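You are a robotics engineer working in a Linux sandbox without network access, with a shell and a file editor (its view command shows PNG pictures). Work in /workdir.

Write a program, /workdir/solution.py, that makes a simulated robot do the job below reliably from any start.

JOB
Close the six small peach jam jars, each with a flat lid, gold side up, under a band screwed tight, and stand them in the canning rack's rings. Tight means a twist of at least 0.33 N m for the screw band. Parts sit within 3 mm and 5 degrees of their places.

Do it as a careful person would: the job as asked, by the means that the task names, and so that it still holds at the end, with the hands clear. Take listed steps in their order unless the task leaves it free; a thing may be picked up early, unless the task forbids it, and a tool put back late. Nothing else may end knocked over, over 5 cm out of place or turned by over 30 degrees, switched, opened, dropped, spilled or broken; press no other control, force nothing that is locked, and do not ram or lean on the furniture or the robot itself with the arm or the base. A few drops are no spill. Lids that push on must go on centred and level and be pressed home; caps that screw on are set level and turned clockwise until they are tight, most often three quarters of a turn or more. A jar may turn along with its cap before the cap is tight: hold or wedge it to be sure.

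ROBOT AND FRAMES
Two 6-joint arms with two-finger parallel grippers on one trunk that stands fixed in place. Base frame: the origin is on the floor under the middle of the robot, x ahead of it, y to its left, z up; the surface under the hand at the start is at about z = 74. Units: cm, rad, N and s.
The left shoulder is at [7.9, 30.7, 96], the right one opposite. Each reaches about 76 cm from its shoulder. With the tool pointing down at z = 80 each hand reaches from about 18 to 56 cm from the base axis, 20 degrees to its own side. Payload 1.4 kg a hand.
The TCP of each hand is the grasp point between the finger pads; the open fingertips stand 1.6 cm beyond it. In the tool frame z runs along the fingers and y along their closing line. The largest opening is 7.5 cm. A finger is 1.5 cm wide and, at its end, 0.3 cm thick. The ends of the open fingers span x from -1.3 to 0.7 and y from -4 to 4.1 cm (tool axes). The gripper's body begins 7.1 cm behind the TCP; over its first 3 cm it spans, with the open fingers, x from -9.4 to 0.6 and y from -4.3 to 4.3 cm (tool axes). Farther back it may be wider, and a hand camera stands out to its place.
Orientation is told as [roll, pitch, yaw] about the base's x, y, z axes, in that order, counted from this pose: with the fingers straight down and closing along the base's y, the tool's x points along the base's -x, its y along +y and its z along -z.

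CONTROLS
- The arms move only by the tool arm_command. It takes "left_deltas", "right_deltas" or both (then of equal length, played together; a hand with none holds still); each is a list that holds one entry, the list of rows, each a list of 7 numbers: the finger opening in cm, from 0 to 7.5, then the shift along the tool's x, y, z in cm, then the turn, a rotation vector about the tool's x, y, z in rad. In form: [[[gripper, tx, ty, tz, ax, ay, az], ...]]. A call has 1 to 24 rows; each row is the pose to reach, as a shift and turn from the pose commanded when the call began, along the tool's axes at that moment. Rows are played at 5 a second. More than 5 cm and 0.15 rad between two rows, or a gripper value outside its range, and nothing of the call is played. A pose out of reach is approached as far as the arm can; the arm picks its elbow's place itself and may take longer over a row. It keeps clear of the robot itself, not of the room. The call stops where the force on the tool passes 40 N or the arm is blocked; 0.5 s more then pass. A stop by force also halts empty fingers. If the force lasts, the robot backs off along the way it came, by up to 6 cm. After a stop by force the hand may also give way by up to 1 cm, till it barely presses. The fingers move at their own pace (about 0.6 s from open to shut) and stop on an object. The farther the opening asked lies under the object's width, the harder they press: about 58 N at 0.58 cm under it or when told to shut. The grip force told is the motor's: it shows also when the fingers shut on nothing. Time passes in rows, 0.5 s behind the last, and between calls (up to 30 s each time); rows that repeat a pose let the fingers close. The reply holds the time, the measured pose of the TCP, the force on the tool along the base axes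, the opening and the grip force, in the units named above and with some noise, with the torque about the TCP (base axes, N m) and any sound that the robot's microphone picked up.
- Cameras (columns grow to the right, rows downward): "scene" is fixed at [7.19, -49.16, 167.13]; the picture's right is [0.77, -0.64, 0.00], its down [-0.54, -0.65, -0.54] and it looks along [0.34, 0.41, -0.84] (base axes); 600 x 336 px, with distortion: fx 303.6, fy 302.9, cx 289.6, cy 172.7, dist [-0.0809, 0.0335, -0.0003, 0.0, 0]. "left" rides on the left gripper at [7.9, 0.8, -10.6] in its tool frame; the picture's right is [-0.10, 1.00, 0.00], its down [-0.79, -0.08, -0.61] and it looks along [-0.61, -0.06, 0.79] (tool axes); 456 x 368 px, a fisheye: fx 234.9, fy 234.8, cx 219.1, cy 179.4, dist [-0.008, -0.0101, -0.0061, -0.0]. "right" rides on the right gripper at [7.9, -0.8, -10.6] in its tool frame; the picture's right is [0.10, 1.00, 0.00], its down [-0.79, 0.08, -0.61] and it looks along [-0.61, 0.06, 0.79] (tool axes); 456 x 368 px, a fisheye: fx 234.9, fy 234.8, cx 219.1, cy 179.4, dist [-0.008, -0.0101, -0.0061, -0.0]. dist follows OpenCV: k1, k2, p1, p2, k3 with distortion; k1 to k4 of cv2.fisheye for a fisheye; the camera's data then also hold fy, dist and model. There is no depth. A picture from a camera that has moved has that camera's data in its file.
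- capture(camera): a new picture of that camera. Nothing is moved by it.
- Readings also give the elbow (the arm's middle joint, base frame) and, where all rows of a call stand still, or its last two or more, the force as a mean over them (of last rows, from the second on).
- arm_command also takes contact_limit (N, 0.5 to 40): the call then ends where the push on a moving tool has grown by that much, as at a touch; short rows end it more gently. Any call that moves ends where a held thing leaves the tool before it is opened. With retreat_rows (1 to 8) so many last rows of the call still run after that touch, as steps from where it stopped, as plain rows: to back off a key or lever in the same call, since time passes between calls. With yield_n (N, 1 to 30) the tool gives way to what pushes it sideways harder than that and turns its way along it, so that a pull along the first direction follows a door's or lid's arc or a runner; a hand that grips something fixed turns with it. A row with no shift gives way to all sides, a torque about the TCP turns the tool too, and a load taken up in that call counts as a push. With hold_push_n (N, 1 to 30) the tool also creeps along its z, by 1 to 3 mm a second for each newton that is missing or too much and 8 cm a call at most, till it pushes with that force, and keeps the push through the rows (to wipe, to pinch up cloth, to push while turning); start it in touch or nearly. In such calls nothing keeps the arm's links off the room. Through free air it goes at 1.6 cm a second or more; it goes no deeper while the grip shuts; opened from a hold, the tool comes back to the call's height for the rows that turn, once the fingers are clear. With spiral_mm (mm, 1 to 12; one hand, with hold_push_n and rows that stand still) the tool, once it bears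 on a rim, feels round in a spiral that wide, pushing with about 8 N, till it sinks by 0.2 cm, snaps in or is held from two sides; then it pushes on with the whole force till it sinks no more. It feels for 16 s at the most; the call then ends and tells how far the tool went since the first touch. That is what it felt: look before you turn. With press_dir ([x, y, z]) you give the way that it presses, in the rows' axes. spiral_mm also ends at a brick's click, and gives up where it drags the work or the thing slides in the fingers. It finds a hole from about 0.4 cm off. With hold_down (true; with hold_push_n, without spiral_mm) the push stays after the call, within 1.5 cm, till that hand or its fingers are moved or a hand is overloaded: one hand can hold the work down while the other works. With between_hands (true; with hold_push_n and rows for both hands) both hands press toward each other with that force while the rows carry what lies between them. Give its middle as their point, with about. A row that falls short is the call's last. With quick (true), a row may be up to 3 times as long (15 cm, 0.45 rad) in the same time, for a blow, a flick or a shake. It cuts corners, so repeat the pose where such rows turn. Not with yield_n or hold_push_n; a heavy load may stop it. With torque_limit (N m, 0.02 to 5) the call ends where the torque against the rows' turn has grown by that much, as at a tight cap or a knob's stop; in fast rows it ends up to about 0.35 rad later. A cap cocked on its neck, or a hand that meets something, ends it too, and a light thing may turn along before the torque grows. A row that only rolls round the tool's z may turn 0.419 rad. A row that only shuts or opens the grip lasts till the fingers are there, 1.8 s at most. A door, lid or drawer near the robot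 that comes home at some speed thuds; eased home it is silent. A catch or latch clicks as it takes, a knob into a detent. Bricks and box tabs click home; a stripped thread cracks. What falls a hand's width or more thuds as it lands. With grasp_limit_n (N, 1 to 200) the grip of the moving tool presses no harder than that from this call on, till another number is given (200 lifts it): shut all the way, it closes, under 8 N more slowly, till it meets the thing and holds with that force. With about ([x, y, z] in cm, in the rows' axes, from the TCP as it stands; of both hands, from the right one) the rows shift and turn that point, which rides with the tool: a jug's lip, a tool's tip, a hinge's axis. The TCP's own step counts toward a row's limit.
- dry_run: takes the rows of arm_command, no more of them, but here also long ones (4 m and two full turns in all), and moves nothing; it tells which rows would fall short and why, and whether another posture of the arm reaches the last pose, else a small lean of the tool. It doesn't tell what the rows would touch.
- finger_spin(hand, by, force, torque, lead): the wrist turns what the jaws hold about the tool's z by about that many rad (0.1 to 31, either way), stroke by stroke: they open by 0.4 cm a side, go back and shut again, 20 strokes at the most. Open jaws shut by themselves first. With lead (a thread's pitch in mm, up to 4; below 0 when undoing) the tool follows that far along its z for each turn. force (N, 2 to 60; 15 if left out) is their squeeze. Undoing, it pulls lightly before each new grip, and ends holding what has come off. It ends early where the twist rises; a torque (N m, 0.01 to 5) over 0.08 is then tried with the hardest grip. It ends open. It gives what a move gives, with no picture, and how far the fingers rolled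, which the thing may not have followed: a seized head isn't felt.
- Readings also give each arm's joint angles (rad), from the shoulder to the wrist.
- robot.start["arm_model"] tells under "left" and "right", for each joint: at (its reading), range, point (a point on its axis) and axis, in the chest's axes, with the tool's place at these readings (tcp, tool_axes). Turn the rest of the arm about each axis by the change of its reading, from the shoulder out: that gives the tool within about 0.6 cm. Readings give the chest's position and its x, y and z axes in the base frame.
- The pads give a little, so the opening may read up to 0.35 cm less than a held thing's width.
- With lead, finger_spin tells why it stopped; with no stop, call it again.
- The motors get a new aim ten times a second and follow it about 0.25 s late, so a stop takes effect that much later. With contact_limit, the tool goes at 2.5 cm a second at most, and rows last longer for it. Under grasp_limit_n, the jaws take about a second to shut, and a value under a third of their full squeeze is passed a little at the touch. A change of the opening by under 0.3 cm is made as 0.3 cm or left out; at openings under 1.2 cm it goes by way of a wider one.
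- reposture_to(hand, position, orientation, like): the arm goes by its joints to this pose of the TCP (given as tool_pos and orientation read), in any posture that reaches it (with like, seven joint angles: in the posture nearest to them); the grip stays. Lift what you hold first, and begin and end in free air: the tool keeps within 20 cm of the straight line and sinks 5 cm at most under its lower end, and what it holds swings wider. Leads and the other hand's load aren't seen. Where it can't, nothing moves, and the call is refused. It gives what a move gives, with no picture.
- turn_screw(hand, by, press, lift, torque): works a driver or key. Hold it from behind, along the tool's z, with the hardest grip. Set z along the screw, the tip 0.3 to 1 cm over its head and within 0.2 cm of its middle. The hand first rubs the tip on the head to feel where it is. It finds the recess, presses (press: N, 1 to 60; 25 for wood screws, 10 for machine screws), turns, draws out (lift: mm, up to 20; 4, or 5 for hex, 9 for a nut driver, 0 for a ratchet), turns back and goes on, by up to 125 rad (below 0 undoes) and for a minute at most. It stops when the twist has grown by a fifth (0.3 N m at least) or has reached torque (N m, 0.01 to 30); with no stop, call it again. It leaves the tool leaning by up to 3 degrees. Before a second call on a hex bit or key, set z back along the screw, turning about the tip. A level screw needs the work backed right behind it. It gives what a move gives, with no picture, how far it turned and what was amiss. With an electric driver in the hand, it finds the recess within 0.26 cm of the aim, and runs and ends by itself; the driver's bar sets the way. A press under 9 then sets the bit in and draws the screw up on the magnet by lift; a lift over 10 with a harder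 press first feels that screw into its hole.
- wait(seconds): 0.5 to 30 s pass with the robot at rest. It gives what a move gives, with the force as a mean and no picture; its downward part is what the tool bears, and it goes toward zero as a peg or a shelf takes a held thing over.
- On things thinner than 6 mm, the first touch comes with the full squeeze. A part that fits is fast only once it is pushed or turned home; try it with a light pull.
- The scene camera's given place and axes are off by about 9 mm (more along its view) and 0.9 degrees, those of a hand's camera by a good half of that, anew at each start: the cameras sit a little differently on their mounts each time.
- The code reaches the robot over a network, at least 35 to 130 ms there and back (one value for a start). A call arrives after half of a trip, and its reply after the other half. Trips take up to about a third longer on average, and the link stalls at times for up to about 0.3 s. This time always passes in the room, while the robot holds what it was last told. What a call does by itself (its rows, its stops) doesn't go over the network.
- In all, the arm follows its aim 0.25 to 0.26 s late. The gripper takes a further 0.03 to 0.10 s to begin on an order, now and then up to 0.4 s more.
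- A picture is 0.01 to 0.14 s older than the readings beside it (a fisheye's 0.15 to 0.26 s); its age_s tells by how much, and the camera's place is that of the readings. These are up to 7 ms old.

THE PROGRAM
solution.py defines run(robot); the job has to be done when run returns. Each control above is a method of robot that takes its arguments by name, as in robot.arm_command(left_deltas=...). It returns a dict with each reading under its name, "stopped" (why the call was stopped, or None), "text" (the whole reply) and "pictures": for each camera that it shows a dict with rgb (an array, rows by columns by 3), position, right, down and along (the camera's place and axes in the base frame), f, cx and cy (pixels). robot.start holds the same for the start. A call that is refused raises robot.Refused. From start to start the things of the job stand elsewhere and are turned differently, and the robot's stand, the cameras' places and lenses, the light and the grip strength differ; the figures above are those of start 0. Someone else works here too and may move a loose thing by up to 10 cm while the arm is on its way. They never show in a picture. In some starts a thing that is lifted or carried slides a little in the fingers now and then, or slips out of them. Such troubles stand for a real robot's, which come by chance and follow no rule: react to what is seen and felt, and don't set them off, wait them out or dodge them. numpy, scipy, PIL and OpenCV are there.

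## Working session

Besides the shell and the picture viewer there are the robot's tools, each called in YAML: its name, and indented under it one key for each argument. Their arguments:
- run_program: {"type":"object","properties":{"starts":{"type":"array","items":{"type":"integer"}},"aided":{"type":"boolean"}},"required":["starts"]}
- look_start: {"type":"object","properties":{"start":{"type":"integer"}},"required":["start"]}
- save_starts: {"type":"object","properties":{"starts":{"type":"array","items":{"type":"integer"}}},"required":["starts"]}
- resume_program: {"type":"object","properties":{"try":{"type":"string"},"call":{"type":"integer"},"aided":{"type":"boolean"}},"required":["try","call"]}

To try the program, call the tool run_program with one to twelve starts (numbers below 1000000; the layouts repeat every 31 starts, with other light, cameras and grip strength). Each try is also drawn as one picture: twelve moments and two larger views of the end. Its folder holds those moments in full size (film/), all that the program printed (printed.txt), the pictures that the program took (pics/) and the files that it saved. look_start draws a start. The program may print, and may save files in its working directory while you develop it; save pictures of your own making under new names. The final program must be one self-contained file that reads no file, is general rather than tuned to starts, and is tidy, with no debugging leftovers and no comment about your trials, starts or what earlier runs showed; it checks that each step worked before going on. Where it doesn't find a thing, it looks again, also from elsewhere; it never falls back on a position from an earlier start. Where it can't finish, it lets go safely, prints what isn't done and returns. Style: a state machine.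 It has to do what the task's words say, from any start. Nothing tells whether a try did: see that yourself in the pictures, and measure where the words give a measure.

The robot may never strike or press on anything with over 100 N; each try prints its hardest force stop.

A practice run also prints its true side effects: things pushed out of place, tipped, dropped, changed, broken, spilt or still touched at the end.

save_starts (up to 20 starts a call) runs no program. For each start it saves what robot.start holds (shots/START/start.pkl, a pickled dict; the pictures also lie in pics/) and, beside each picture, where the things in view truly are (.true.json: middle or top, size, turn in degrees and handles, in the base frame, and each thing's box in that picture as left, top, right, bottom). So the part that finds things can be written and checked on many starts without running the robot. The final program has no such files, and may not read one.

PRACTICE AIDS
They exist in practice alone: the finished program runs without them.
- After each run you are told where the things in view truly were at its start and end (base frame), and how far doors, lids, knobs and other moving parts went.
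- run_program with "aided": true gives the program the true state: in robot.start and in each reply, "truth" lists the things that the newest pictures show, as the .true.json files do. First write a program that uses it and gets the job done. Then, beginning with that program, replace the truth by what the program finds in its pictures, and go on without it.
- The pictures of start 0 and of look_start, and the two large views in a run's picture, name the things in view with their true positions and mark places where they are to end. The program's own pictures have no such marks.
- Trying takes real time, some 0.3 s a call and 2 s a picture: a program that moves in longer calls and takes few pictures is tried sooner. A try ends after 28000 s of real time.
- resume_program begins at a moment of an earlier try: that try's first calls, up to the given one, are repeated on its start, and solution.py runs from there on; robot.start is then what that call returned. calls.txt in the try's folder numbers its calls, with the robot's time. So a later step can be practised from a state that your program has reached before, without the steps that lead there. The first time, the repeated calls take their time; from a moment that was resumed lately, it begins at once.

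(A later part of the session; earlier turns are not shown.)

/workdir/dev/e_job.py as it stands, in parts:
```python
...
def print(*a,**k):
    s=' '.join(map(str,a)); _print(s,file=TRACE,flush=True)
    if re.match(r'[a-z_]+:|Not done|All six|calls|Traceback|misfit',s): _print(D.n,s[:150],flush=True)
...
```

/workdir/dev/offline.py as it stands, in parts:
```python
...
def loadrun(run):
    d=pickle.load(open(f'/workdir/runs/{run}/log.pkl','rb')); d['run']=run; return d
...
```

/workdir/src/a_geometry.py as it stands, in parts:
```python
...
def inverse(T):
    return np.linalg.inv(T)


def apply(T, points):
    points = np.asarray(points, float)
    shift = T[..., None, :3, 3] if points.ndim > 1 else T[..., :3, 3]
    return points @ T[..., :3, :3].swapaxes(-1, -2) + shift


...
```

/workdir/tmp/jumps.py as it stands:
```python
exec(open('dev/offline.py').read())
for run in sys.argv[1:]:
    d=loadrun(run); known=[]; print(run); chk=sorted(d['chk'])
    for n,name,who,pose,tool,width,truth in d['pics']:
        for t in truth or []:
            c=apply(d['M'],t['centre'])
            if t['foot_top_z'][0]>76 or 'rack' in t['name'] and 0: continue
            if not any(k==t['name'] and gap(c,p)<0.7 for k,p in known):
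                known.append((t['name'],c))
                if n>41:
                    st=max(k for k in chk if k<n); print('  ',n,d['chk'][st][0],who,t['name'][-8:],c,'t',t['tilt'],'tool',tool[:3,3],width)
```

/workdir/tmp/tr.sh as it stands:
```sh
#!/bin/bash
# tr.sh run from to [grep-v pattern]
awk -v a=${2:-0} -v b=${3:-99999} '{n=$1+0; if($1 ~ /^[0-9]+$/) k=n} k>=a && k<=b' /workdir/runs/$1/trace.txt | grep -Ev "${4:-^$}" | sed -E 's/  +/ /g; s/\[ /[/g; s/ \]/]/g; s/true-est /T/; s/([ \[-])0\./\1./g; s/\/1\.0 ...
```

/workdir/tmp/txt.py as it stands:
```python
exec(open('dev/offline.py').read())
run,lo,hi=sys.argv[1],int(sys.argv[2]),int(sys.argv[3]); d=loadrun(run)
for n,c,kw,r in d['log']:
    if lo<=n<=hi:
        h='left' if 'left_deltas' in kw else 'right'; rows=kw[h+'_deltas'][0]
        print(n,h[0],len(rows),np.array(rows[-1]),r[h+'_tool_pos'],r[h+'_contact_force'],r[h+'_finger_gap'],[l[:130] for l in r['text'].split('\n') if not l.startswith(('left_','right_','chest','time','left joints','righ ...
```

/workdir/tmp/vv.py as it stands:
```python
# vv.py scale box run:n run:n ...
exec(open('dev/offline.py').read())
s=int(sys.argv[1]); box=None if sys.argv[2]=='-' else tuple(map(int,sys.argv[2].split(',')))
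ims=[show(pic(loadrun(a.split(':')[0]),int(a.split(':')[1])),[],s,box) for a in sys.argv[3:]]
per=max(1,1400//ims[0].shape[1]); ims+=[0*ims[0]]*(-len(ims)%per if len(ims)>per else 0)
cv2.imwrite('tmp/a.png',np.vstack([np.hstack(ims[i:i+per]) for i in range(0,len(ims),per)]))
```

```bash
cd /workdir && cat tmp/slides.py; grep -l "left the tool" runs/*/trace.txt | while read f; do r=$(basename $(dirname $f)); grep -n "stopped.*left the tool" $f | grep "\[" | while read l; do n=$(echo "$l" | sed -E 's/.*\[([0-9]+)\].*/\1/'); echo "== $r $n"; tmp/tr.sh $r 0 $n | grep -E "^[0-9]+ [A-Z_]+ " | tail -2 | head -1;  python3 tmp/txt.py $r $((n-1)) $n 2>&1 | cut -c1-200; done; done
```

```text
exec(open('dev/offline.py').read())
for run in sys.argv[1:]:
    d=loadrun(run); last={}; out=[]
    for n,name,who,pose,tool,width,truth in d['pics']:
        if not truth or width>7.35 or width<5 : last.pop(name,None); continue
        L=[(np.linalg.norm(apply(d['M'],t['centre'])+[0,0,3 if 'jar' in t['name'] else 0]-tool[:3,3]),t) for t in truth if 'jam jar' in t['name']]
        if not L or who not in('lift','let_go','set_down'): continue
        r,t=min(L,key=lambda x:x[0])
        if r>6: continue
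        c=apply(d['M'],t['centre']); h=tool[2,3]-c[2]
        if who=='lift': last[name]=(n,h,width,t['tilt']); out.append(f"{n}:{h:.1f}/{t['tilt']}")
        elif name in last and (abs(h-last[name][1])>0.45 or t['tilt']>3): out.append(f"[{n} {who} {h-last[name][1]:+.1f} w{width-last[name][2]:+.2f} t{t['tilt']}]")
    print(run,' '.join(out))
== 025_start2 1174
1160 STAND_IN_RACK left closed jar [28.39 -10.96 74.] lean .30 .0 > [33.85 12.09 74.55] .25
1174 l 18 [ 0.   16.38 16.3  -9.03 -0.27 -0.   -0.7 ] [33.65, -2.91, 89.74] [-0.7, 1.0, -0.4] 0.0 ['stopped in row 10 (left hand): the held thing left the tool; the commanded pose is now the measured 
== 025_start3 621
604 STAND_IN_RACK left closed jar [29.16 -16.64 74.09] lean .30 .0 > [53.56 17.72 74.55] .0
621 l 24 [  0.    25.08  27.62 -13.62  -0.3    0.03  -0.78] [24.85, -6.34, 91.89] [1.9, -2.8, 0.3] 0.0 ['stopped in row 8 (left hand): the held thing left the tool; the commanded pose is now the measu
== 027_start3 629
615 STAND_IN_RACK left closed jar [29.81 -16.63 73.96] lean .30 .0 > [53.63 17.66 74.55] .0
629 l 24 [  0.     9.42  30.98 -14.02  -0.25  -0.    -0.61] [32.0, -15.94, 99.45] [-0.2, 1.2, 0.2] 0.0 ['heard: thud', 'stopped in row 11 (left hand): the held thing left the tool; the commanded pose 
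== 029_start12 407
398 STAND_IN_RACK right closed jar [27.73 -10.25 73.95] lean .60 .25 > [52.96 -.55 74.55] .0
406 r 2 [0. 0. 0. 0. 0. 0. 0.] [27.28, -10.2, 83.29] [0.9, 0.6, 0.8] 7.22 
407 r 7 [ 0.   -3.82 -0.62 -2.3   0.01 -0.09 -0.01] [28.56, -9.13, 87.18] [0.8, 0.3, 0.2] 0.0 ['stopped in row 7 (right hand): the held thing left the tool; the commanded pose is now the measured one'
== 029_start18 618
602 STAND_IN_RACK left closed jar [26.56 -4.75 74.11] lean .30 .0 > [45.63 3.61 74.55] .0
618 l 21 [ 0.   -2.99 21.01 -1.54 -0.15 -0.01 -0.43] [28.34, -5.26, 89.85] [-2.2, 2.8, -0.3] 0.0 ['stopped in row 7 (left hand): the held thing left the tool; the commanded pose is now the measured on
== 029_start9 1368
1351 SHIFT left open jar [67.82 58.14 74.] lean 1.20 .0 > [28.78 -10.6 74.] -.25
1367 l 2 [0. 0. 0. 0. 0. 0. 0.] [67.57, 57.67, 83.57] [0.3, -0.3, 1.0] 6.57 ['stops so far: 2']
1368 l 7 [ 0.   -8.5  -0.09 -0.65 -0.   -0.16  0.  ] [69.15, 58.11, 90.04] [-2.2, -0.2, 0.5] 0.0 ['stops so far: 2', 'stopped in row 7 (left hand): the held thing left the tool; the commanded pose is 
```

```bash
cd /workdir && cat > tmp/t74.py <<'EOF'
exec(open('dev/offline.py').read())
import os
# slides of jars in the tool frame, between consecutive pictures of one hold
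for run in sorted(os.listdir('runs')):
    if run[:3] not in('027','028','029'): continue
    d=loadrun(run); last={}; out=[]; cnt=0
    for n,name,who,pose,tool,width,truth in d['pics']:
        if not truth or width>7.35 or width<5 or who not in('lift','let_go','set_down'): 
            if width>7.35: last.pop(name,None)
            continue
        L=[(np.linalg.norm(apply(d['M'],t['centre'])+[0,0,3]-tool[:3,3]),t) for t in truth if 'jam jar' in t['name']]
        if not L: continue
        r,t=min(L,key=lambda x:x[0])
        if r>4.5: continue
        c=apply(inverse(tool),apply(d['M'],t['centre'])); st=d['chk'][max(k for k in d['chk'] if k<n)][0]; lean=np.arccos(-tool[2,2])
        if who=='lift': last[name]=(n,c,width,t['tilt']); cnt+=1
        elif name in last:
            e=c-last[name][1]
            if np.linalg.norm(e[[0,2]])>0.5 or t['tilt']>3: out.append(f"[{n} {st[:7]} l{lean:.1f} {e.round(1)} t{t['tilt']}]")
            last.pop(name)
    print(run,cnt,' '.join(out))
EOF
python3 tmp/t74.py; python3 tmp/jumps.py 029_start18 | grep -A3 -B1 " 619"; python3 tmp/jumps.py 029_start9 | tail -5; python3 tmp/jumps.py 027_start3 | grep " 63[0-9] "
```

```text
027_start11 0 
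027_start13 0 
027_start14 0 
027_start18 0 
027_start2 18 [192 screw_t l0.0 [ 0.4 -0.7 -0.4] t2] [536 screw_t l0.0 [ 0.4 -0.6 -0.3] t1]
027_start3 18 [1138 shift l0.3 [ 0.8  0.2 -0. ] t0] [1347 shift l0.5 [ 0.5  0.5 -0.1] t0] [1576 shift l1.1 [ 0.4  0.3 -0.4] t0]
027_start5 18 [209 screw_t l0.0 [ 0.4 -0.1 -0.4] t2]
027_start7 0 
028_start10 6 [276 shift l0.4 [-0.2  0.3  0.5] t0]
028_start11 18 [415 screw_t l0.0 [ 0.1 -0.3 -0.5] t1] [438 stand_i l0.3 [ 0.  -0.2 -0.6] t2]
028_start13 1 
028_start14 18 [268 screw_t l0.0 [ 0.5 -0.3 -0.3] t0] [477 screw_t l0.0 [ 0.4 -0.4 -0.4] t2] [676 screw_t l0.0 [ 0.7 -0.3 -0.3] t0] [1313 screw_t l0.0 [ 0.4 -0.2 -0.4] t0]
028_start18 14 [250 stand_i l0.3 [-0.5 -0.3 -0.2] t2] [684 shift l0.6 [ 0.6 -0.   0.1] t1] [864 screw_t l0.0 [-0.1  0.2 -0.5] t1] [886 stand_i l0.8 [-0.5  0.2 -0.2] t1] [961 shift l0.6 [0.9 0.5 0.3] t2] [1176 shift l0.6 [ 0.6  0.3 -0.1] t1] [1344 stand_i l0.5 [-0.4 -0.3 -0.4] t2]
028_start3 18 [106 shift l0.6 [0.8 0.2 0.2] t0] [462 screw_t l0.0 [-0.4  0.1 -0.3] t0] [675 shift l0.3 [0.7 0.3 0.1] t0] [857 shift l0.5 [ 0.6  0.3 -0.1] t0] [1040 shift l1.1 [ 0.4  0.2 -0.3] t0]
028_start4 18 [651 screw_t l0.0 [ 0.7 -0.4 -0.4] t3]
028_start6 18 [357 stand_i l0.5 [-0.  -0.4 -0.5] t2] [513 screw_t l0.0 [ 0.5 -0.4 -0.2] t1] [867 screw_t l0.0 [ 0.5 -0.4 -0.2] t0]
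028_start7 8 
028_start8 18 [302 shift l0.9 [ 0.5  0.  -0.1] t0] [393 screw_t l0.0 [ 0.4  0.5 -0.6] t1] [531 shift l0.9 [ 0.8  0.2 -0.2] t1] [628 screw_t l0.1 [ 0.4  0.6 -0.4] t2] [685 shift l0.6 [ 0.5  0.3 -0. ] t0] [850 shift l0.5 [ 0.6  0.4 -0.1] t1] [1022 shift l1.1 [ 0.5  0.5 -0.2] t0]
029_start0 18 [688 shift l0.3 [0.5 0.2 0.1] t1]
029_start1 18 [513 stand_i l0.8 [ 0.  -0.2 -0.5] t1] [751 shift l0.6 [-0.3  0.1  0.5] t0] [1022 shift l0.5 [-0.5 -0.1  0.4] t0] [1144 screw_t l0.0 [ 0.3 -0.4 -0.4] t1] [1208 shift l0.6 [-0.5 -0.2  0.5] t0] [1334 screw_t l0.0 [ 0.4 -0.4 -0.4] t2] [1449 shift l1.1 [-0.1 -0.3  0.6] t0]
029_start10 18 [248 shift l0.6 [-0.2  0.4  0.5] t1] [342 screw_t l0.0 [ 0.5 -0.3 -0.3] t2] [627 screw_t l0.0 [ 0.5 -0.3 -0.3] t1] [850 screw_t l0.0 [ 0.7 -0.3 -0.4] t2] [972 shift l0.3 [-0.3  0.   0.4] t0] [1102 screw_t l0.0 [ 0.4 -0.3 -0.3] t1] [1317 screw_t l0.0 [ 0.6 -0.2 -0.4] t3]
029_start12 10 [195 screw_t l0.0 [ 0.4  0.  -0.3] t4] [655 stand_i l0.6 [ 1.3 -0.2 -1.5] t26]
029_start13 20 [1670 screw_t l0.0 [ 0.4  0.2 -0.6] t2]
029_start15 18 [208 stand_i l0.6 [-0.2 -0.4 -0.5] t1] [286 shift l0.6 [0.1 0.1 0.5] t0] [744 screw_t l0.0 [ 0.4 -0.4 -0.3] t1] [925 screw_t l0.0 [ 0.4 -0.5 -0.4] t0]
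029_start16 18 [400 shift l0.9 [0.1 0.4 0.6] t0]
029_start17 18 [103 shift l0.6 [0.3 0.2 0.4] t1] [289 shift l0.6 [0.3 0.3 0.5] t1]
029_start18 18 [739 shift l0.8 [ 0.5  0.3 -0.1] t1] [1105 shift l0.6 [ 0.5  0.1 -0.1] t1]
029_start19 18 
029_start7 16 [289 screw_t l0.0 [-0.   0.  -0.5] t2]
029_start9 15 [303 shift l0.8 [0.  0.8 0.7] t0] [652 shift l0.3 [-0.6  0.2  0.2] t4] [743 screw_t l0.0 [ 0.4 -0.  -0.4] t0] [839 shift l0.5 [-0.5  0.2  0.3] t1] [1058 shift l0.3 [-0.6  0.2  0.2] t1] [1203 screw_t l0.0 [ 0.2 -0.4 -0.6] t2]
   1010 stand_in_rack let_go  jam jar [43.47 19.34 79.4 ] t 0 tool [43.29 19.51 83.45] 7.07
   1203 screw_tight let_go  jam jar [ 22.78 -13.1   79.2 ] t 2 tool [ 22.48 -12.9   84.49] 7.09
   1203 screw_tight let_go rew band [30.09 49.33 74.8 ] t 0 tool [ 22.48 -12.9   84.49] 7.09
   1254 stand_in_rack let_go  jam jar [43.62  9.74 79.4 ] t 0 tool [43.27  9.85 83.58] 7.22
   1311 recover let_go  jam jar [67.55 58.13 79.  ] t 2 tool [66.8  57.45 81.04] 6.61
   630 recover let_go  jam lid [ 44.02 -10.86  77.7 ] t 86 tool [ 31.47 -16.2   99.14] 0.0
   630 recover let_go  jam jar [ 39.58 -12.89  77.4 ] t 86 tool [ 31.47 -16.2   99.14] 0.0
   630 recover let_go rew band [ 43.71 -11.05  77.7 ] t 86 tool [ 31.47 -16.2   99.14] 0.0
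```

```bash
cd /workdir && cat > tmp/t75.py <<'EOF'
exec(open('dev/offline.py').read())
for run,N in (('025_start2',1174),('027_start2',1300),('025_start3',621),('027_start3',629),('028_start3',700),('029_start12',407),('029_start18',618),('028_start18',700),('029_start9',1368)):
    d=loadrun(run); s=''; t=0
    for n,c,kw,r in d['log']:
        if n>N: break
        t=r['time']
        for h in('left','right'):
            if h+'_deltas' in kw and 'grasp_limit_n' in kw and kw[h+'_deltas'][0][0][0]==0:
                st=d['chk'][max(k for k in d['chk'] if k<n)][0]; w=r[h+'_finger_gap']
                s+={'shift':'J' if w<6.9 else 'b','put_lid':'L','put_band':'B','screw_tight':'v','stand_in_rack':'R','centre_in_ring':'n','regrip_band':'g'}.get(st,'?')
    print(run,len(s),s,t)
EOF
python3 tmp/t75.py; for r in 028_start3 028_start18 027_start2; do tmp/tr.sh $r | grep -E "^[a-z_]+:|check_ho.*tilt" | head -5; done; tmp/tr.sh 029_start18 600 660 | cut -c1-120
```

```text
025_start2 34 JLBvRnnJLBvRnnJLbBvRnJLbBvRnJLbBvR 2117.6
027_start2 36 JLBvRJLBvRJLbBvRJLbBvRJLbBvRnnJLbBvR 2285.5
025_start3 19 JLBvRnnJLBvRnnJLBvR 1082.9
027_start3 17 JLLBvRJLBvRnJLBvR 1136.9
028_start3 21 JLBvvRnJLLBvRJLBvRnJL 1263.2
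029_start12 11 JLBvRnJLBvR 732.0
029_start18 20 JLBgvRJLBgvRnJLbBgvR 1158.2
028_start18 13 JJLBgvRJLBgJL 1330.7
029_start9 37 JLBvRnJLBvRRnnJLBvRnJLbBvRnJLbBvvRnJJ 2396.4
put_band: the band has moved
start_thread: the band has not taken the jar's thread
shift: the jar with a loose band is not where it was
shift: the jar with a loose band is not where it was
shift: the jar with a loose band is not where it was
shift: the jar with a loose band is not where it was
 600 release [26.56 -4.75 73.78] F[-1.2 -.7 -.4] M[-.08 -.05 .03] w7.19
602 STAND_IN_RACK left closed jar [26.56 -4.75 74.11] lean .30 .0 > [45.63 3.61 74.55] .0
 605 locate BAND_ON_JAR d[-.34 -.36 .13] s0.80 T[.15 .33 -.13]
 608 last_loo BAND_ON_JAR d[.09 .03 .09] s0.83 T[.05 .29 -.21]
 615 grasp [26.3 -5.08 74.21] F[-.7 -.8 .] M[.05 -.09 .] w7.21
 617 lift [26.32 -4.94 76.57] F[.4 . -5.3] M[.02 .02 .01] w7.21
 [618] stopped: stopped in row 7 (left hand): the held thing left the tool; the commanded pose is now the measured one
stand_in_rack: stopped in row 7 (left hand): the held thing left the tool; the commanded pose is now the measured one
618 RECOVER 
 619 release [29.04 -6.72 80.91] F[-2.2 2.8 -.3] M[-.03 -.04 -.03] w0.0
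622 SURVEY 
 {'open jar': 3, 'closed jar': 3, 'lid': 3, 'band': 3} ledge 18.5
```

```bash
cd /workdir && cat > tmp/t76.py <<'EOF'
exec(open('dev/offline.py').read())
import os
# where the band's middle lies in the tool's frame after each lift of a closed jar
rows=[]
for run in sorted(os.listdir('runs')):
    if run[:3] not in('025','027','028','029'): continue
    d=loadrun(run); L={e[0]:e for e in d['log']}
    for n,name,who,pose,tool,width,truth in d['pics']:
        if who!='lift' or not truth or d['M'] is None: continue
        st=d['chk'][max(k for k in d['chk'] if k<n)][0]
        if st!='stand_in_rack': continue
        J=[t for t in truth if 'jam jar' in t['name']]
        if not J: continue
        t=min(J,key=lambda t:np.linalg.norm(apply(d['M'],t['centre'])-tool[:3,3])); c=apply(inverse(tool),apply(d['M'],t['centre'])+[0,0,4.55])
        slip=any('left the tool' in (L[k][3]['stopped'] or '') for k in range(n,n+4) if k in L)
        rows.append((c[0],c[1],c[2],np.arccos(-tool[2,2]),width,L[n-1][3][name+'_gripper_force'],t['tilt'],run,n,name,'SLIP' if slip else ''))
A=np.array([r[:7] for r in rows]); print(len(A),A.mean(0),A.std(0))
for lo,hi in((0,.2),(.2,.38),(.38,.52),(.52,.68),(.68,2)):
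    m=(A[:,3]>=lo)&(A[:,3]<hi)
    if m.any(): print(lo,m.sum(),A[m].mean(0),A[m].min(0)[:3],A[m].max(0)[:3])
for r in rows:
    if r[-1]: print(np.array(r[:7]),r[7:])
EOF
python3 tmp/t76.py; python3 tmp/vv.py 2 120,60,340,260 029_start18:617 027_start3:628 029_start18:617 2>&1 | tail -1
```

```text
143 [-0.49  0.12  0.05  0.38  7.15 54.33  0.34] [0.21 0.13 0.21 0.14 0.05 3.36 0.49]
0.2 95 [-0.45  0.11 -0.03  0.3   7.15 54.46  0.33] [-0.87 -0.17 -0.38] [-0.03  0.45  0.52]
0.38 23 [-0.49  0.11  0.1   0.45  7.15 53.92  0.17] [-0.87 -0.17 -0.17] [-0.16  0.31  0.6 ]
0.52 19 [-0.6   0.17  0.28  0.6   7.16 54.77  0.53] [-0.92 -0.11 -0.03] [-0.13  0.39  0.54]
0.68 6 [-0.71  0.18  0.41  0.82  7.16 52.5   0.67] [-1.18 -0.21  0.14] [-0.13  0.53  0.7 ]
[-0.51  0.35 -0.38  0.3   7.12 56.2   0.  ] ('025_start2', 1173, 'left', 'SLIP')
[-0.19  0.04 -0.19  0.29  7.22 49.5   0.  ] ('025_start3', 620, 'left', 'SLIP')
[-0.27 -0.   -0.11  0.3   7.22 50.    0.  ] ('027_start3', 628, 'left', 'SLIP')
[-0.36  0.09 -0.05  0.29  7.21 52.    0.  ] ('029_start18', 617, 'left', 'SLIP')
```

```bash
cd /workdir && sed -n 1,185p src/b_vision.py
```

```text
# ---------------------------------------------------------------- the things' shapes

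TABLE = 74.0
RACK_FLOOR, PLATE = TABLE + 0.55, TABLE + 0.72      # where the jars stand, and where the rack's holes appear
HOLE_PITCH, HOLE_COUNT = 2.0, np.array([14, 9])


class Shape:
    """A round thing as circles (radius, height over its foot): those of its outline and of its bore."""

    def __init__(self, outline, bore=(), on_jar=False):
        self.outline = [circle(*c) for c in outline]
        self.bore = [circle(*c) for c in bore]
        self.on_jar = on_jar            # the outline's lower side merges with the jam, whose flanks count instead
        radius, bottom = outline[0]
        top = max(z for r, z in outline if r == radius)
        self.wall = (FLANK_RADIUS, FLANK_LEVELS) if on_jar else (radius, np.arange(bottom + 0.15, top, 0.15))


JAR_HEIGHT, JAM_LEVEL, BAND_HEIGHT = 9.8, 9.1, 1.55
LID_SEAT = 9.65         # heights over a jar's foot: of its lid's foot,
THREAD_START = 9.3      # of a band's foot where its thread begins to take,
THREAD_END = 8.6        # and where it is home
THREAD_PITCH = 0.62
FLANK_RADIUS, FLANK_LEVELS = 2.92, np.arange(2.5, 7.3, 0.4)
JAR = Shape([(2.87, JAM_LEVEL)], on_jar=True)     # the glass hardly shows; the jam's top does
LID_ON_JAR = Shape([(3.35, 9.97), (3.34, 10.14)], on_jar=True)
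LID = Shape([(3.35, 0.35), (3.34, 0.52)])
BAND_OUTLINE = np.array([(3.62, 0.1), (3.62, 1.3), (3.48, BAND_HEIGHT)])
BAND = Shape(BAND_OUTLINE, [(2.85, BAND_HEIGHT), (3.55, 0.0)])
BAND_ON_JAR, LOOSE_ON_JAR = (Shape(BAND_OUTLINE + [0, level]) for level in (8.67, 9.15))


# ---------------------------------------------------------------- pictures

class Picture:
    """A hand camera's picture, with the camera's true pose in the base frame."""

    def __init__(self, shot, pose=None, hidden=None):
        self.rgb = shot["rgb"]
        self.focal = np.array([shot["f"], shot["fy"]])
        self.centre = np.array([shot["cx"], shot["cy"]])
        self.dist = np.array(shot["dist"])
        U, _, V = np.linalg.svd(np.array([shot["right"], shot["down"], shot["along"]], float).T)
        self.read_pose = frame(U @ V, shot["position"])
        self.pose = self.read_pose if pose is None else pose
        rows, columns = np.indices(self.rgb.shape[:2])
        self.clear = np.hypot(columns - self.centre[0], rows - self.centre[1]) < 232
        if hidden is not None:
            self.clear &= ~hidden
        self.balance()

    def balance(self):
        """Colours relative to the table's, with their brightness, strength and redness."""
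        image = cv2.GaussianBlur(self.rgb.astype(np.float32), (0, 0), 0.5) + 4
        pixels = image[self.clear][::7]
        pixels = pixels[pixels.sum(1) > np.percentile(pixels.sum(1), 45)]
        tint = pixels[:, 2] / pixels[:, 0]
        white = np.median(pixels[tint >= np.percentile(tint, 45)], axis=0)
        self.balanced = (image / white).astype(np.float32)
        red, green, blue = np.moveaxis(self.balanced, 2, 0)
        self.bright = (red + green + blue) / 3
        self.colour = (red - blue) / (red + blue + 0.05)
        self.redness = (red - green) / (np.maximum(red - blue, 0) + 0.08)

    def bend(self, angle):
        return np.polyval([*self.dist[::-1], 1.0], angle * angle)

    def image_of(self, local):
        radius = np.hypot(local[..., 0], local[..., 1]) + 1e-9
        angle = np.minimum(np.arctan2(radius, local[..., 2]), 1.4)
        return local[..., :2] * (angle * self.bend(angle) / radius)[..., None] * self.focal + self.centre

    def project(self, points):
        return self.image_of(apply(inverse(self.pose), points))

    def on_plane(self, pixels, z):
        """Where the pixels' rays meet the level z; NaN for rays that look too flat."""
        flat = (np.asarray(pixels, float) - self.centre) / self.focal
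        radius = np.linalg.norm(flat, axis=-1, keepdims=True) + 1e-9
        angle = radius
        for _ in range(8):
            angle = radius / self.bend(angle)
        rays = np.concatenate([flat / radius * np.sin(angle), np.cos(angle)], axis=-1) @ self.pose[:3, :3].T
        drop = np.where(rays[..., 2:] < -0.25, rays[..., 2:], np.nan)
        return self.pose[:3, 3] + rays * (z - self.pose[2, 3]) / drop

    def sample(self, image, pixels, border=0.0):
        grid = np.asarray(pixels, np.float32)
        grid = grid.reshape(len(grid), -1, 2)
        values = cv2.remap(image.astype(np.float32), grid, None, cv2.INTER_LINEAR, borderValue=border)
        return values.reshape(np.shape(pixels)[:-1] + image.shape[2:])

    def sees(self, pixels):
        return self.sample(self.clear, pixels) > 0.99


def contour(picture, shape, pose):
    """The points of a thing that make its contour, with the directions that lead off it in the picture."""
    points, normals = [], []
    for circles, side in ((shape.outline, 1), (shape.bore, -1)):
        if not circles:
            continue
        drawn = [picture.project(apply(pose, c)) for c in circles]
        hull = cv2.convexHull(np.vstack(drawn).astype(np.float32))
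        for own, pixels in zip(circles, drawn):
            along = np.roll(pixels, -1, axis=0) - np.roll(pixels, 1, axis=0)
            normal = along[:, ::-1] * [1, -1] / (np.linalg.norm(along, axis=1)[:, None] + 1e-9)
            normal *= side * np.sign(np.sum(normal * (pixels - pixels.mean(0))))
            if side > 0:
                keep = [cv2.pointPolygonTest(hull, tuple(p), True) < 0.05 for p in pixels.tolist()]
            else:
                others = [d.astype(np.float32) for d in drawn if d is not pixels]
                keep = [all(cv2.pointPolygonTest(d, tuple(p), False) > 0 for d in others) for p in pixels.tolist()]
            if shape.on_jar:
                up = picture.project(apply(pose, own + [0, 0, 0.1])) - pixels
                keep = keep & (np.sum(normal * up, axis=1) > -0.1 * np.linalg.norm(up, axis=1))
            points.append(own[keep])
            normals.append(normal[keep])
    (x, y, z), (radius, levels) = apply(inverse(pose), picture.pose[:3, 3]), shape.wall
    if len(levels) and np.hypot(x, y) > max(z - JAR_HEIGHT if shape.on_jar else 0.5 * (z - levels[-1]), 2 * radius):
        for side in (-1, 1):
            angle = np.arctan2(y, x) + side * np.arccos(radius / np.hypot(x, y))
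            out = np.array([np.cos(angle), np.sin(angle), 0.0])
            flank = radius * out + np.outer(levels, [0, 0, 1])
            normal = picture.project(apply(pose, flank + 0.1 * out)) - picture.project(apply(pose, flank))
            points.append(flank)
            normals.append(normal / np.linalg.norm(normal, axis=1)[:, None])
    return np.vstack(points), np.vstack(normals)


def find_edges(picture, pixels, normals, reach):
    """Along each normal, in half pixels: how much each place looks like the thing's edge, its exact offset,
    and whether the contour is in view there.

    The edge is the last step before an even background, which a highlight on the rim does not mislead."""
    steps = np.arange(-reach - 4, reach + 5.51, 0.5)
    lines = pixels[:, None] + steps[:, None] * normals[:, None]
    seen, colour, rgb = picture.sees(lines), picture.sample(picture.colour, lines), picture.sample(picture.balanced, lines)
    change = np.linalg.norm(rgb[:, 3:-1] - rgb[:, 1:-3] + 0.5 * (rgb[:, 4:] - rgb[:, :-4]), axis=-1)
    here = np.arange(8, len(steps) - 11)
    before, step, after = (change[:, here - 2 + k] for k in (-1, 0, 1))
    beyond = np.max([change[:, here - 2 + k] for k in (4, 5, 6, 7)], axis=0)
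    inside, outside = np.maximum(colour[:, here - 3], colour[:, here - 8]), colour[:, here + 4]
    marks = ramp(step / (beyond + 0.06), 0.55, 1.3) * (0.3 + 0.7 * ramp(inside - outside, 0.0, 0.15)) * (inside > 0.08)
    marks *= (step > 0.07) & (step >= before) & (step >= after) & seen[:, here - 4] & seen[:, here + 4]
    fine = np.clip(0.5 * (after - before) / np.maximum(2 * step - before - after, 1e-6), -1, 1)
    return marks, steps[here] + 0.5 * fine, seen[:, here[len(here) // 2]]


def best_shift(marks, J, reach, height):
    """The shift that lays the most of the contour on edges; J tells how it moves each point along its normal."""
    sizes, axes = np.linalg.eigh(2 * J[:, :2].T @ J[:, :2] / len(J))
    grid = np.mgrid[-reach:reach + 0.1:0.5, -reach:reach + 0.1:0.5].reshape(2, -1).T
    flat = np.c_[grid / np.sqrt(sizes) @ axes.T, np.zeros(len(grid))]
    nearer = np.r_[-np.linalg.lstsq(J[:, :2], J[:, 2], rcond=None)[0], 1.0]
    marks = cv2.GaussianBlur(np.pad(marks, ((0, 0), (4, 4))), (9, 1), 1.3)
    options = []
    for rise in np.linspace(-2, 2, 9) if height > 0.1 else [0.0]:
        shifts = flat + rise * height * nearer
        index = np.clip(np.round(2 * (shifts @ J.T + reach)).astype(int) + 4, 0, marks.shape[1] - 1)
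        scores = marks[np.arange(len(J)), index].sum(axis=1) * (1 - 0.1 * np.sum(grid ** 2, axis=1) / reach ** 2 - 0.02 * rise ** 2)
        options.append((scores.max(), *shifts[np.argmax(scores)]))
    return max(options)[1:]


class Fit:
    """A thing's pose from its contour, with the shares of the contour that are in view and that agree."""

    def __init__(self, pose, seen, support):
        self.pose, self.seen, self.support = pose, seen, support
        self.place = pose[:3, 3]
        self.tilt = float(np.arccos(np.clip(pose[2, 2], -1, 1)))


def fit_shape(picture, shape, start, reach=6.0, height=0.1, tilt=1e-4):
    """Fit a shape's contour to the picture; height and tilt tell how far these may be from the start's."""
    state = np.zeros(5)

    def placed(x):
        return frame(rot([x[3], x[4], 0]) @ start[:3, :3], start[:3, 3] + x[:3])

    for span, freedom in ((reach, None), (3.0, 0.3), (2.0, 1.0), (2.0, 1.0)):
        points, normals = contour(picture, shape, placed(state))
        pixels = picture.project(apply(placed(state), points))
```

```bash
cd /workdir && python3 - <<'EOF'
exec(open('dev/offline.py').read())
d=loadrun('029_start12'); print([(p[0],p[1][0],p[2][:6]) for p in d['pics'] if 405<p[0]<450])
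p=[p for p in d['pics'] if p[0]==408][0]; print([t for t in p[6] if t['tilt']>30])
EOF
python3 tmp/vv.py 1 - 029_start12:408 029_start12:418 029_start12:432 029_start12:434 029_start12:436 029_start12:438
```

```text
[(408, 'r', 'let_go'), (415, 'l', 'overvi'), (417, 'l', 'overvi'), (419, 'l', 'overvi'), (421, 'l', 'overvi'), (423, 'l', 'overvi'), (425, 'l', 'overvi'), (427, 'l', 'overvi'), (429, 'l', 'overvi'), (431, 'l', 'overvi'), (434, 'r', 'overvi'), (436, 'r', 'overvi'), (438, 'r', 'overvi'), (440, 'r', 'overvi'), (442, 'r', 'overvi'), (444, 'r', 'overvi'), (447, 'l', 'overvi'), (449, 'l', 'overvi')]
[{'name': 'flat jam lid', 'centre': [37.0, -2.4, 77.6], 'size': [6.7, 6.7, 0.4], 'yaw': 143.0, 'tilt': 86, 'foot_top_z': [72.9, 82.3]}, {'name': 'small peach jam jar', 'centre': [33.9, -6.1, 77.3], 'size': [6.7, 6.7, 9.8], 'yaw': 158.0, 'tilt': 86, 'foot_top_z': [73.1, 81.6]}, {'name': 'screw band', 'centre': [36.8, -2.6, 77.6], 'size': [7.3, 7.2, 1.6], 'yaw': -41.0, 'tilt': 86, 'foot_top_z': [72.7, 82.5]}]Traceback (most recent call last):
  File "/workdir/tmp/vv.py", line 4, in <module>
    ims=[show(pic(loadrun(a.split(':')[0]),int(a.split(':')[1])),[],s,box) for a in sys.argv[3:]]
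              ~~~^^^^^^^^^^^^^^^^^^^^^^^^^^^^^^^^^^^^^^^^^^^^^^^
  File "<string>", line 38, in pic
IndexError: list index out of range
```

```bash
cd /workdir && python3 tmp/vv.py 1 - 029_start12:408 029_start12:419 029_start12:434 029_start12:436 029_start12:438 029_start12:440; sed -n 185,205p src/b_vision.py
```

```text
        pixels = picture.project(apply(placed(state), points))
        marks, offsets, seen = find_edges(picture, pixels, normals, span)
        distinct = marks.any(axis=1)
        if distinct.sum() < 10:
            return Fit(placed(state), seen.mean(), 0.0)
        J = np.stack([np.sum((picture.project(apply(placed(state + d), points)) - pixels) * normals, axis=1) / 1e-3
                      for d in 1e-3 * np.eye(5)], axis=1)
        if freedom is None:
            state[:3] = best_shift(marks, J[:, :3], span, height)
            continue
        offsets = offsets[np.arange(len(J)), np.argmax(marks * np.exp(-0.5 * (offsets / span) ** 2), axis=1)]
        prior = 1 / np.array([5.0, 5.0, height, tilt * freedom, tilt * freedom])
        step = np.zeros(5)
        for width in (span / 2, 0.7, 0.5, 0.5):
            weight = distinct / (1 + ((offsets - J @ step) / width) ** 2) ** 2
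            normal = J.T @ (J * weight[:, None]) + np.diag(prior ** 2)
            step = np.linalg.solve(normal, J.T @ (weight * offsets) - prior ** 2 * state)
        state += step
    tolerance = max(0.8, 0.07 * np.linalg.norm(J[:, :2], axis=1).max())
    agree = distinct & (np.abs(offsets - J @ step) < tolerance)
    return Fit(placed(state), seen.mean(), agree.sum() / max(seen.sum(), 1))
```

View /workdir/tmp/a.png

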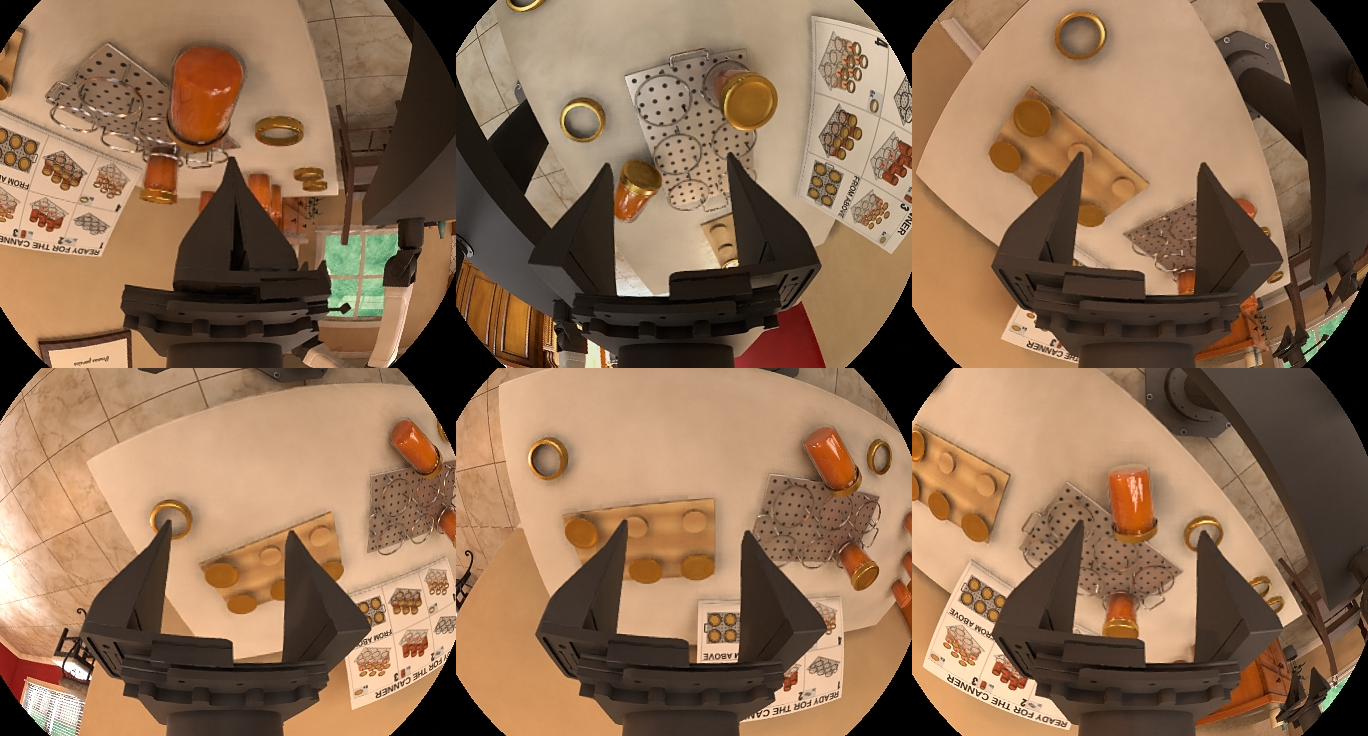

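```bash
cd /workdir && tar czf bak/$(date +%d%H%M).tgz src dev tmp/*.py; wc -l src/*.py; cat dev/cfg.json; ls runs | tail -5
```

```text
   204 src/a_geometry.py
   274 src/b_vision.py
   297 src/c_arm.py
   178 src/d_things.py
   371 src/e_plan.py
   121 src/f_survey.py
   344 src/g_skills.py
    99 src/h_choose.py
   227 src/i_job.py
  2115 total
{"cache":true,"extra":true,"script":"s_far.py"}
029_start7
029_start9
030_start19
030_start9
031_start9
```

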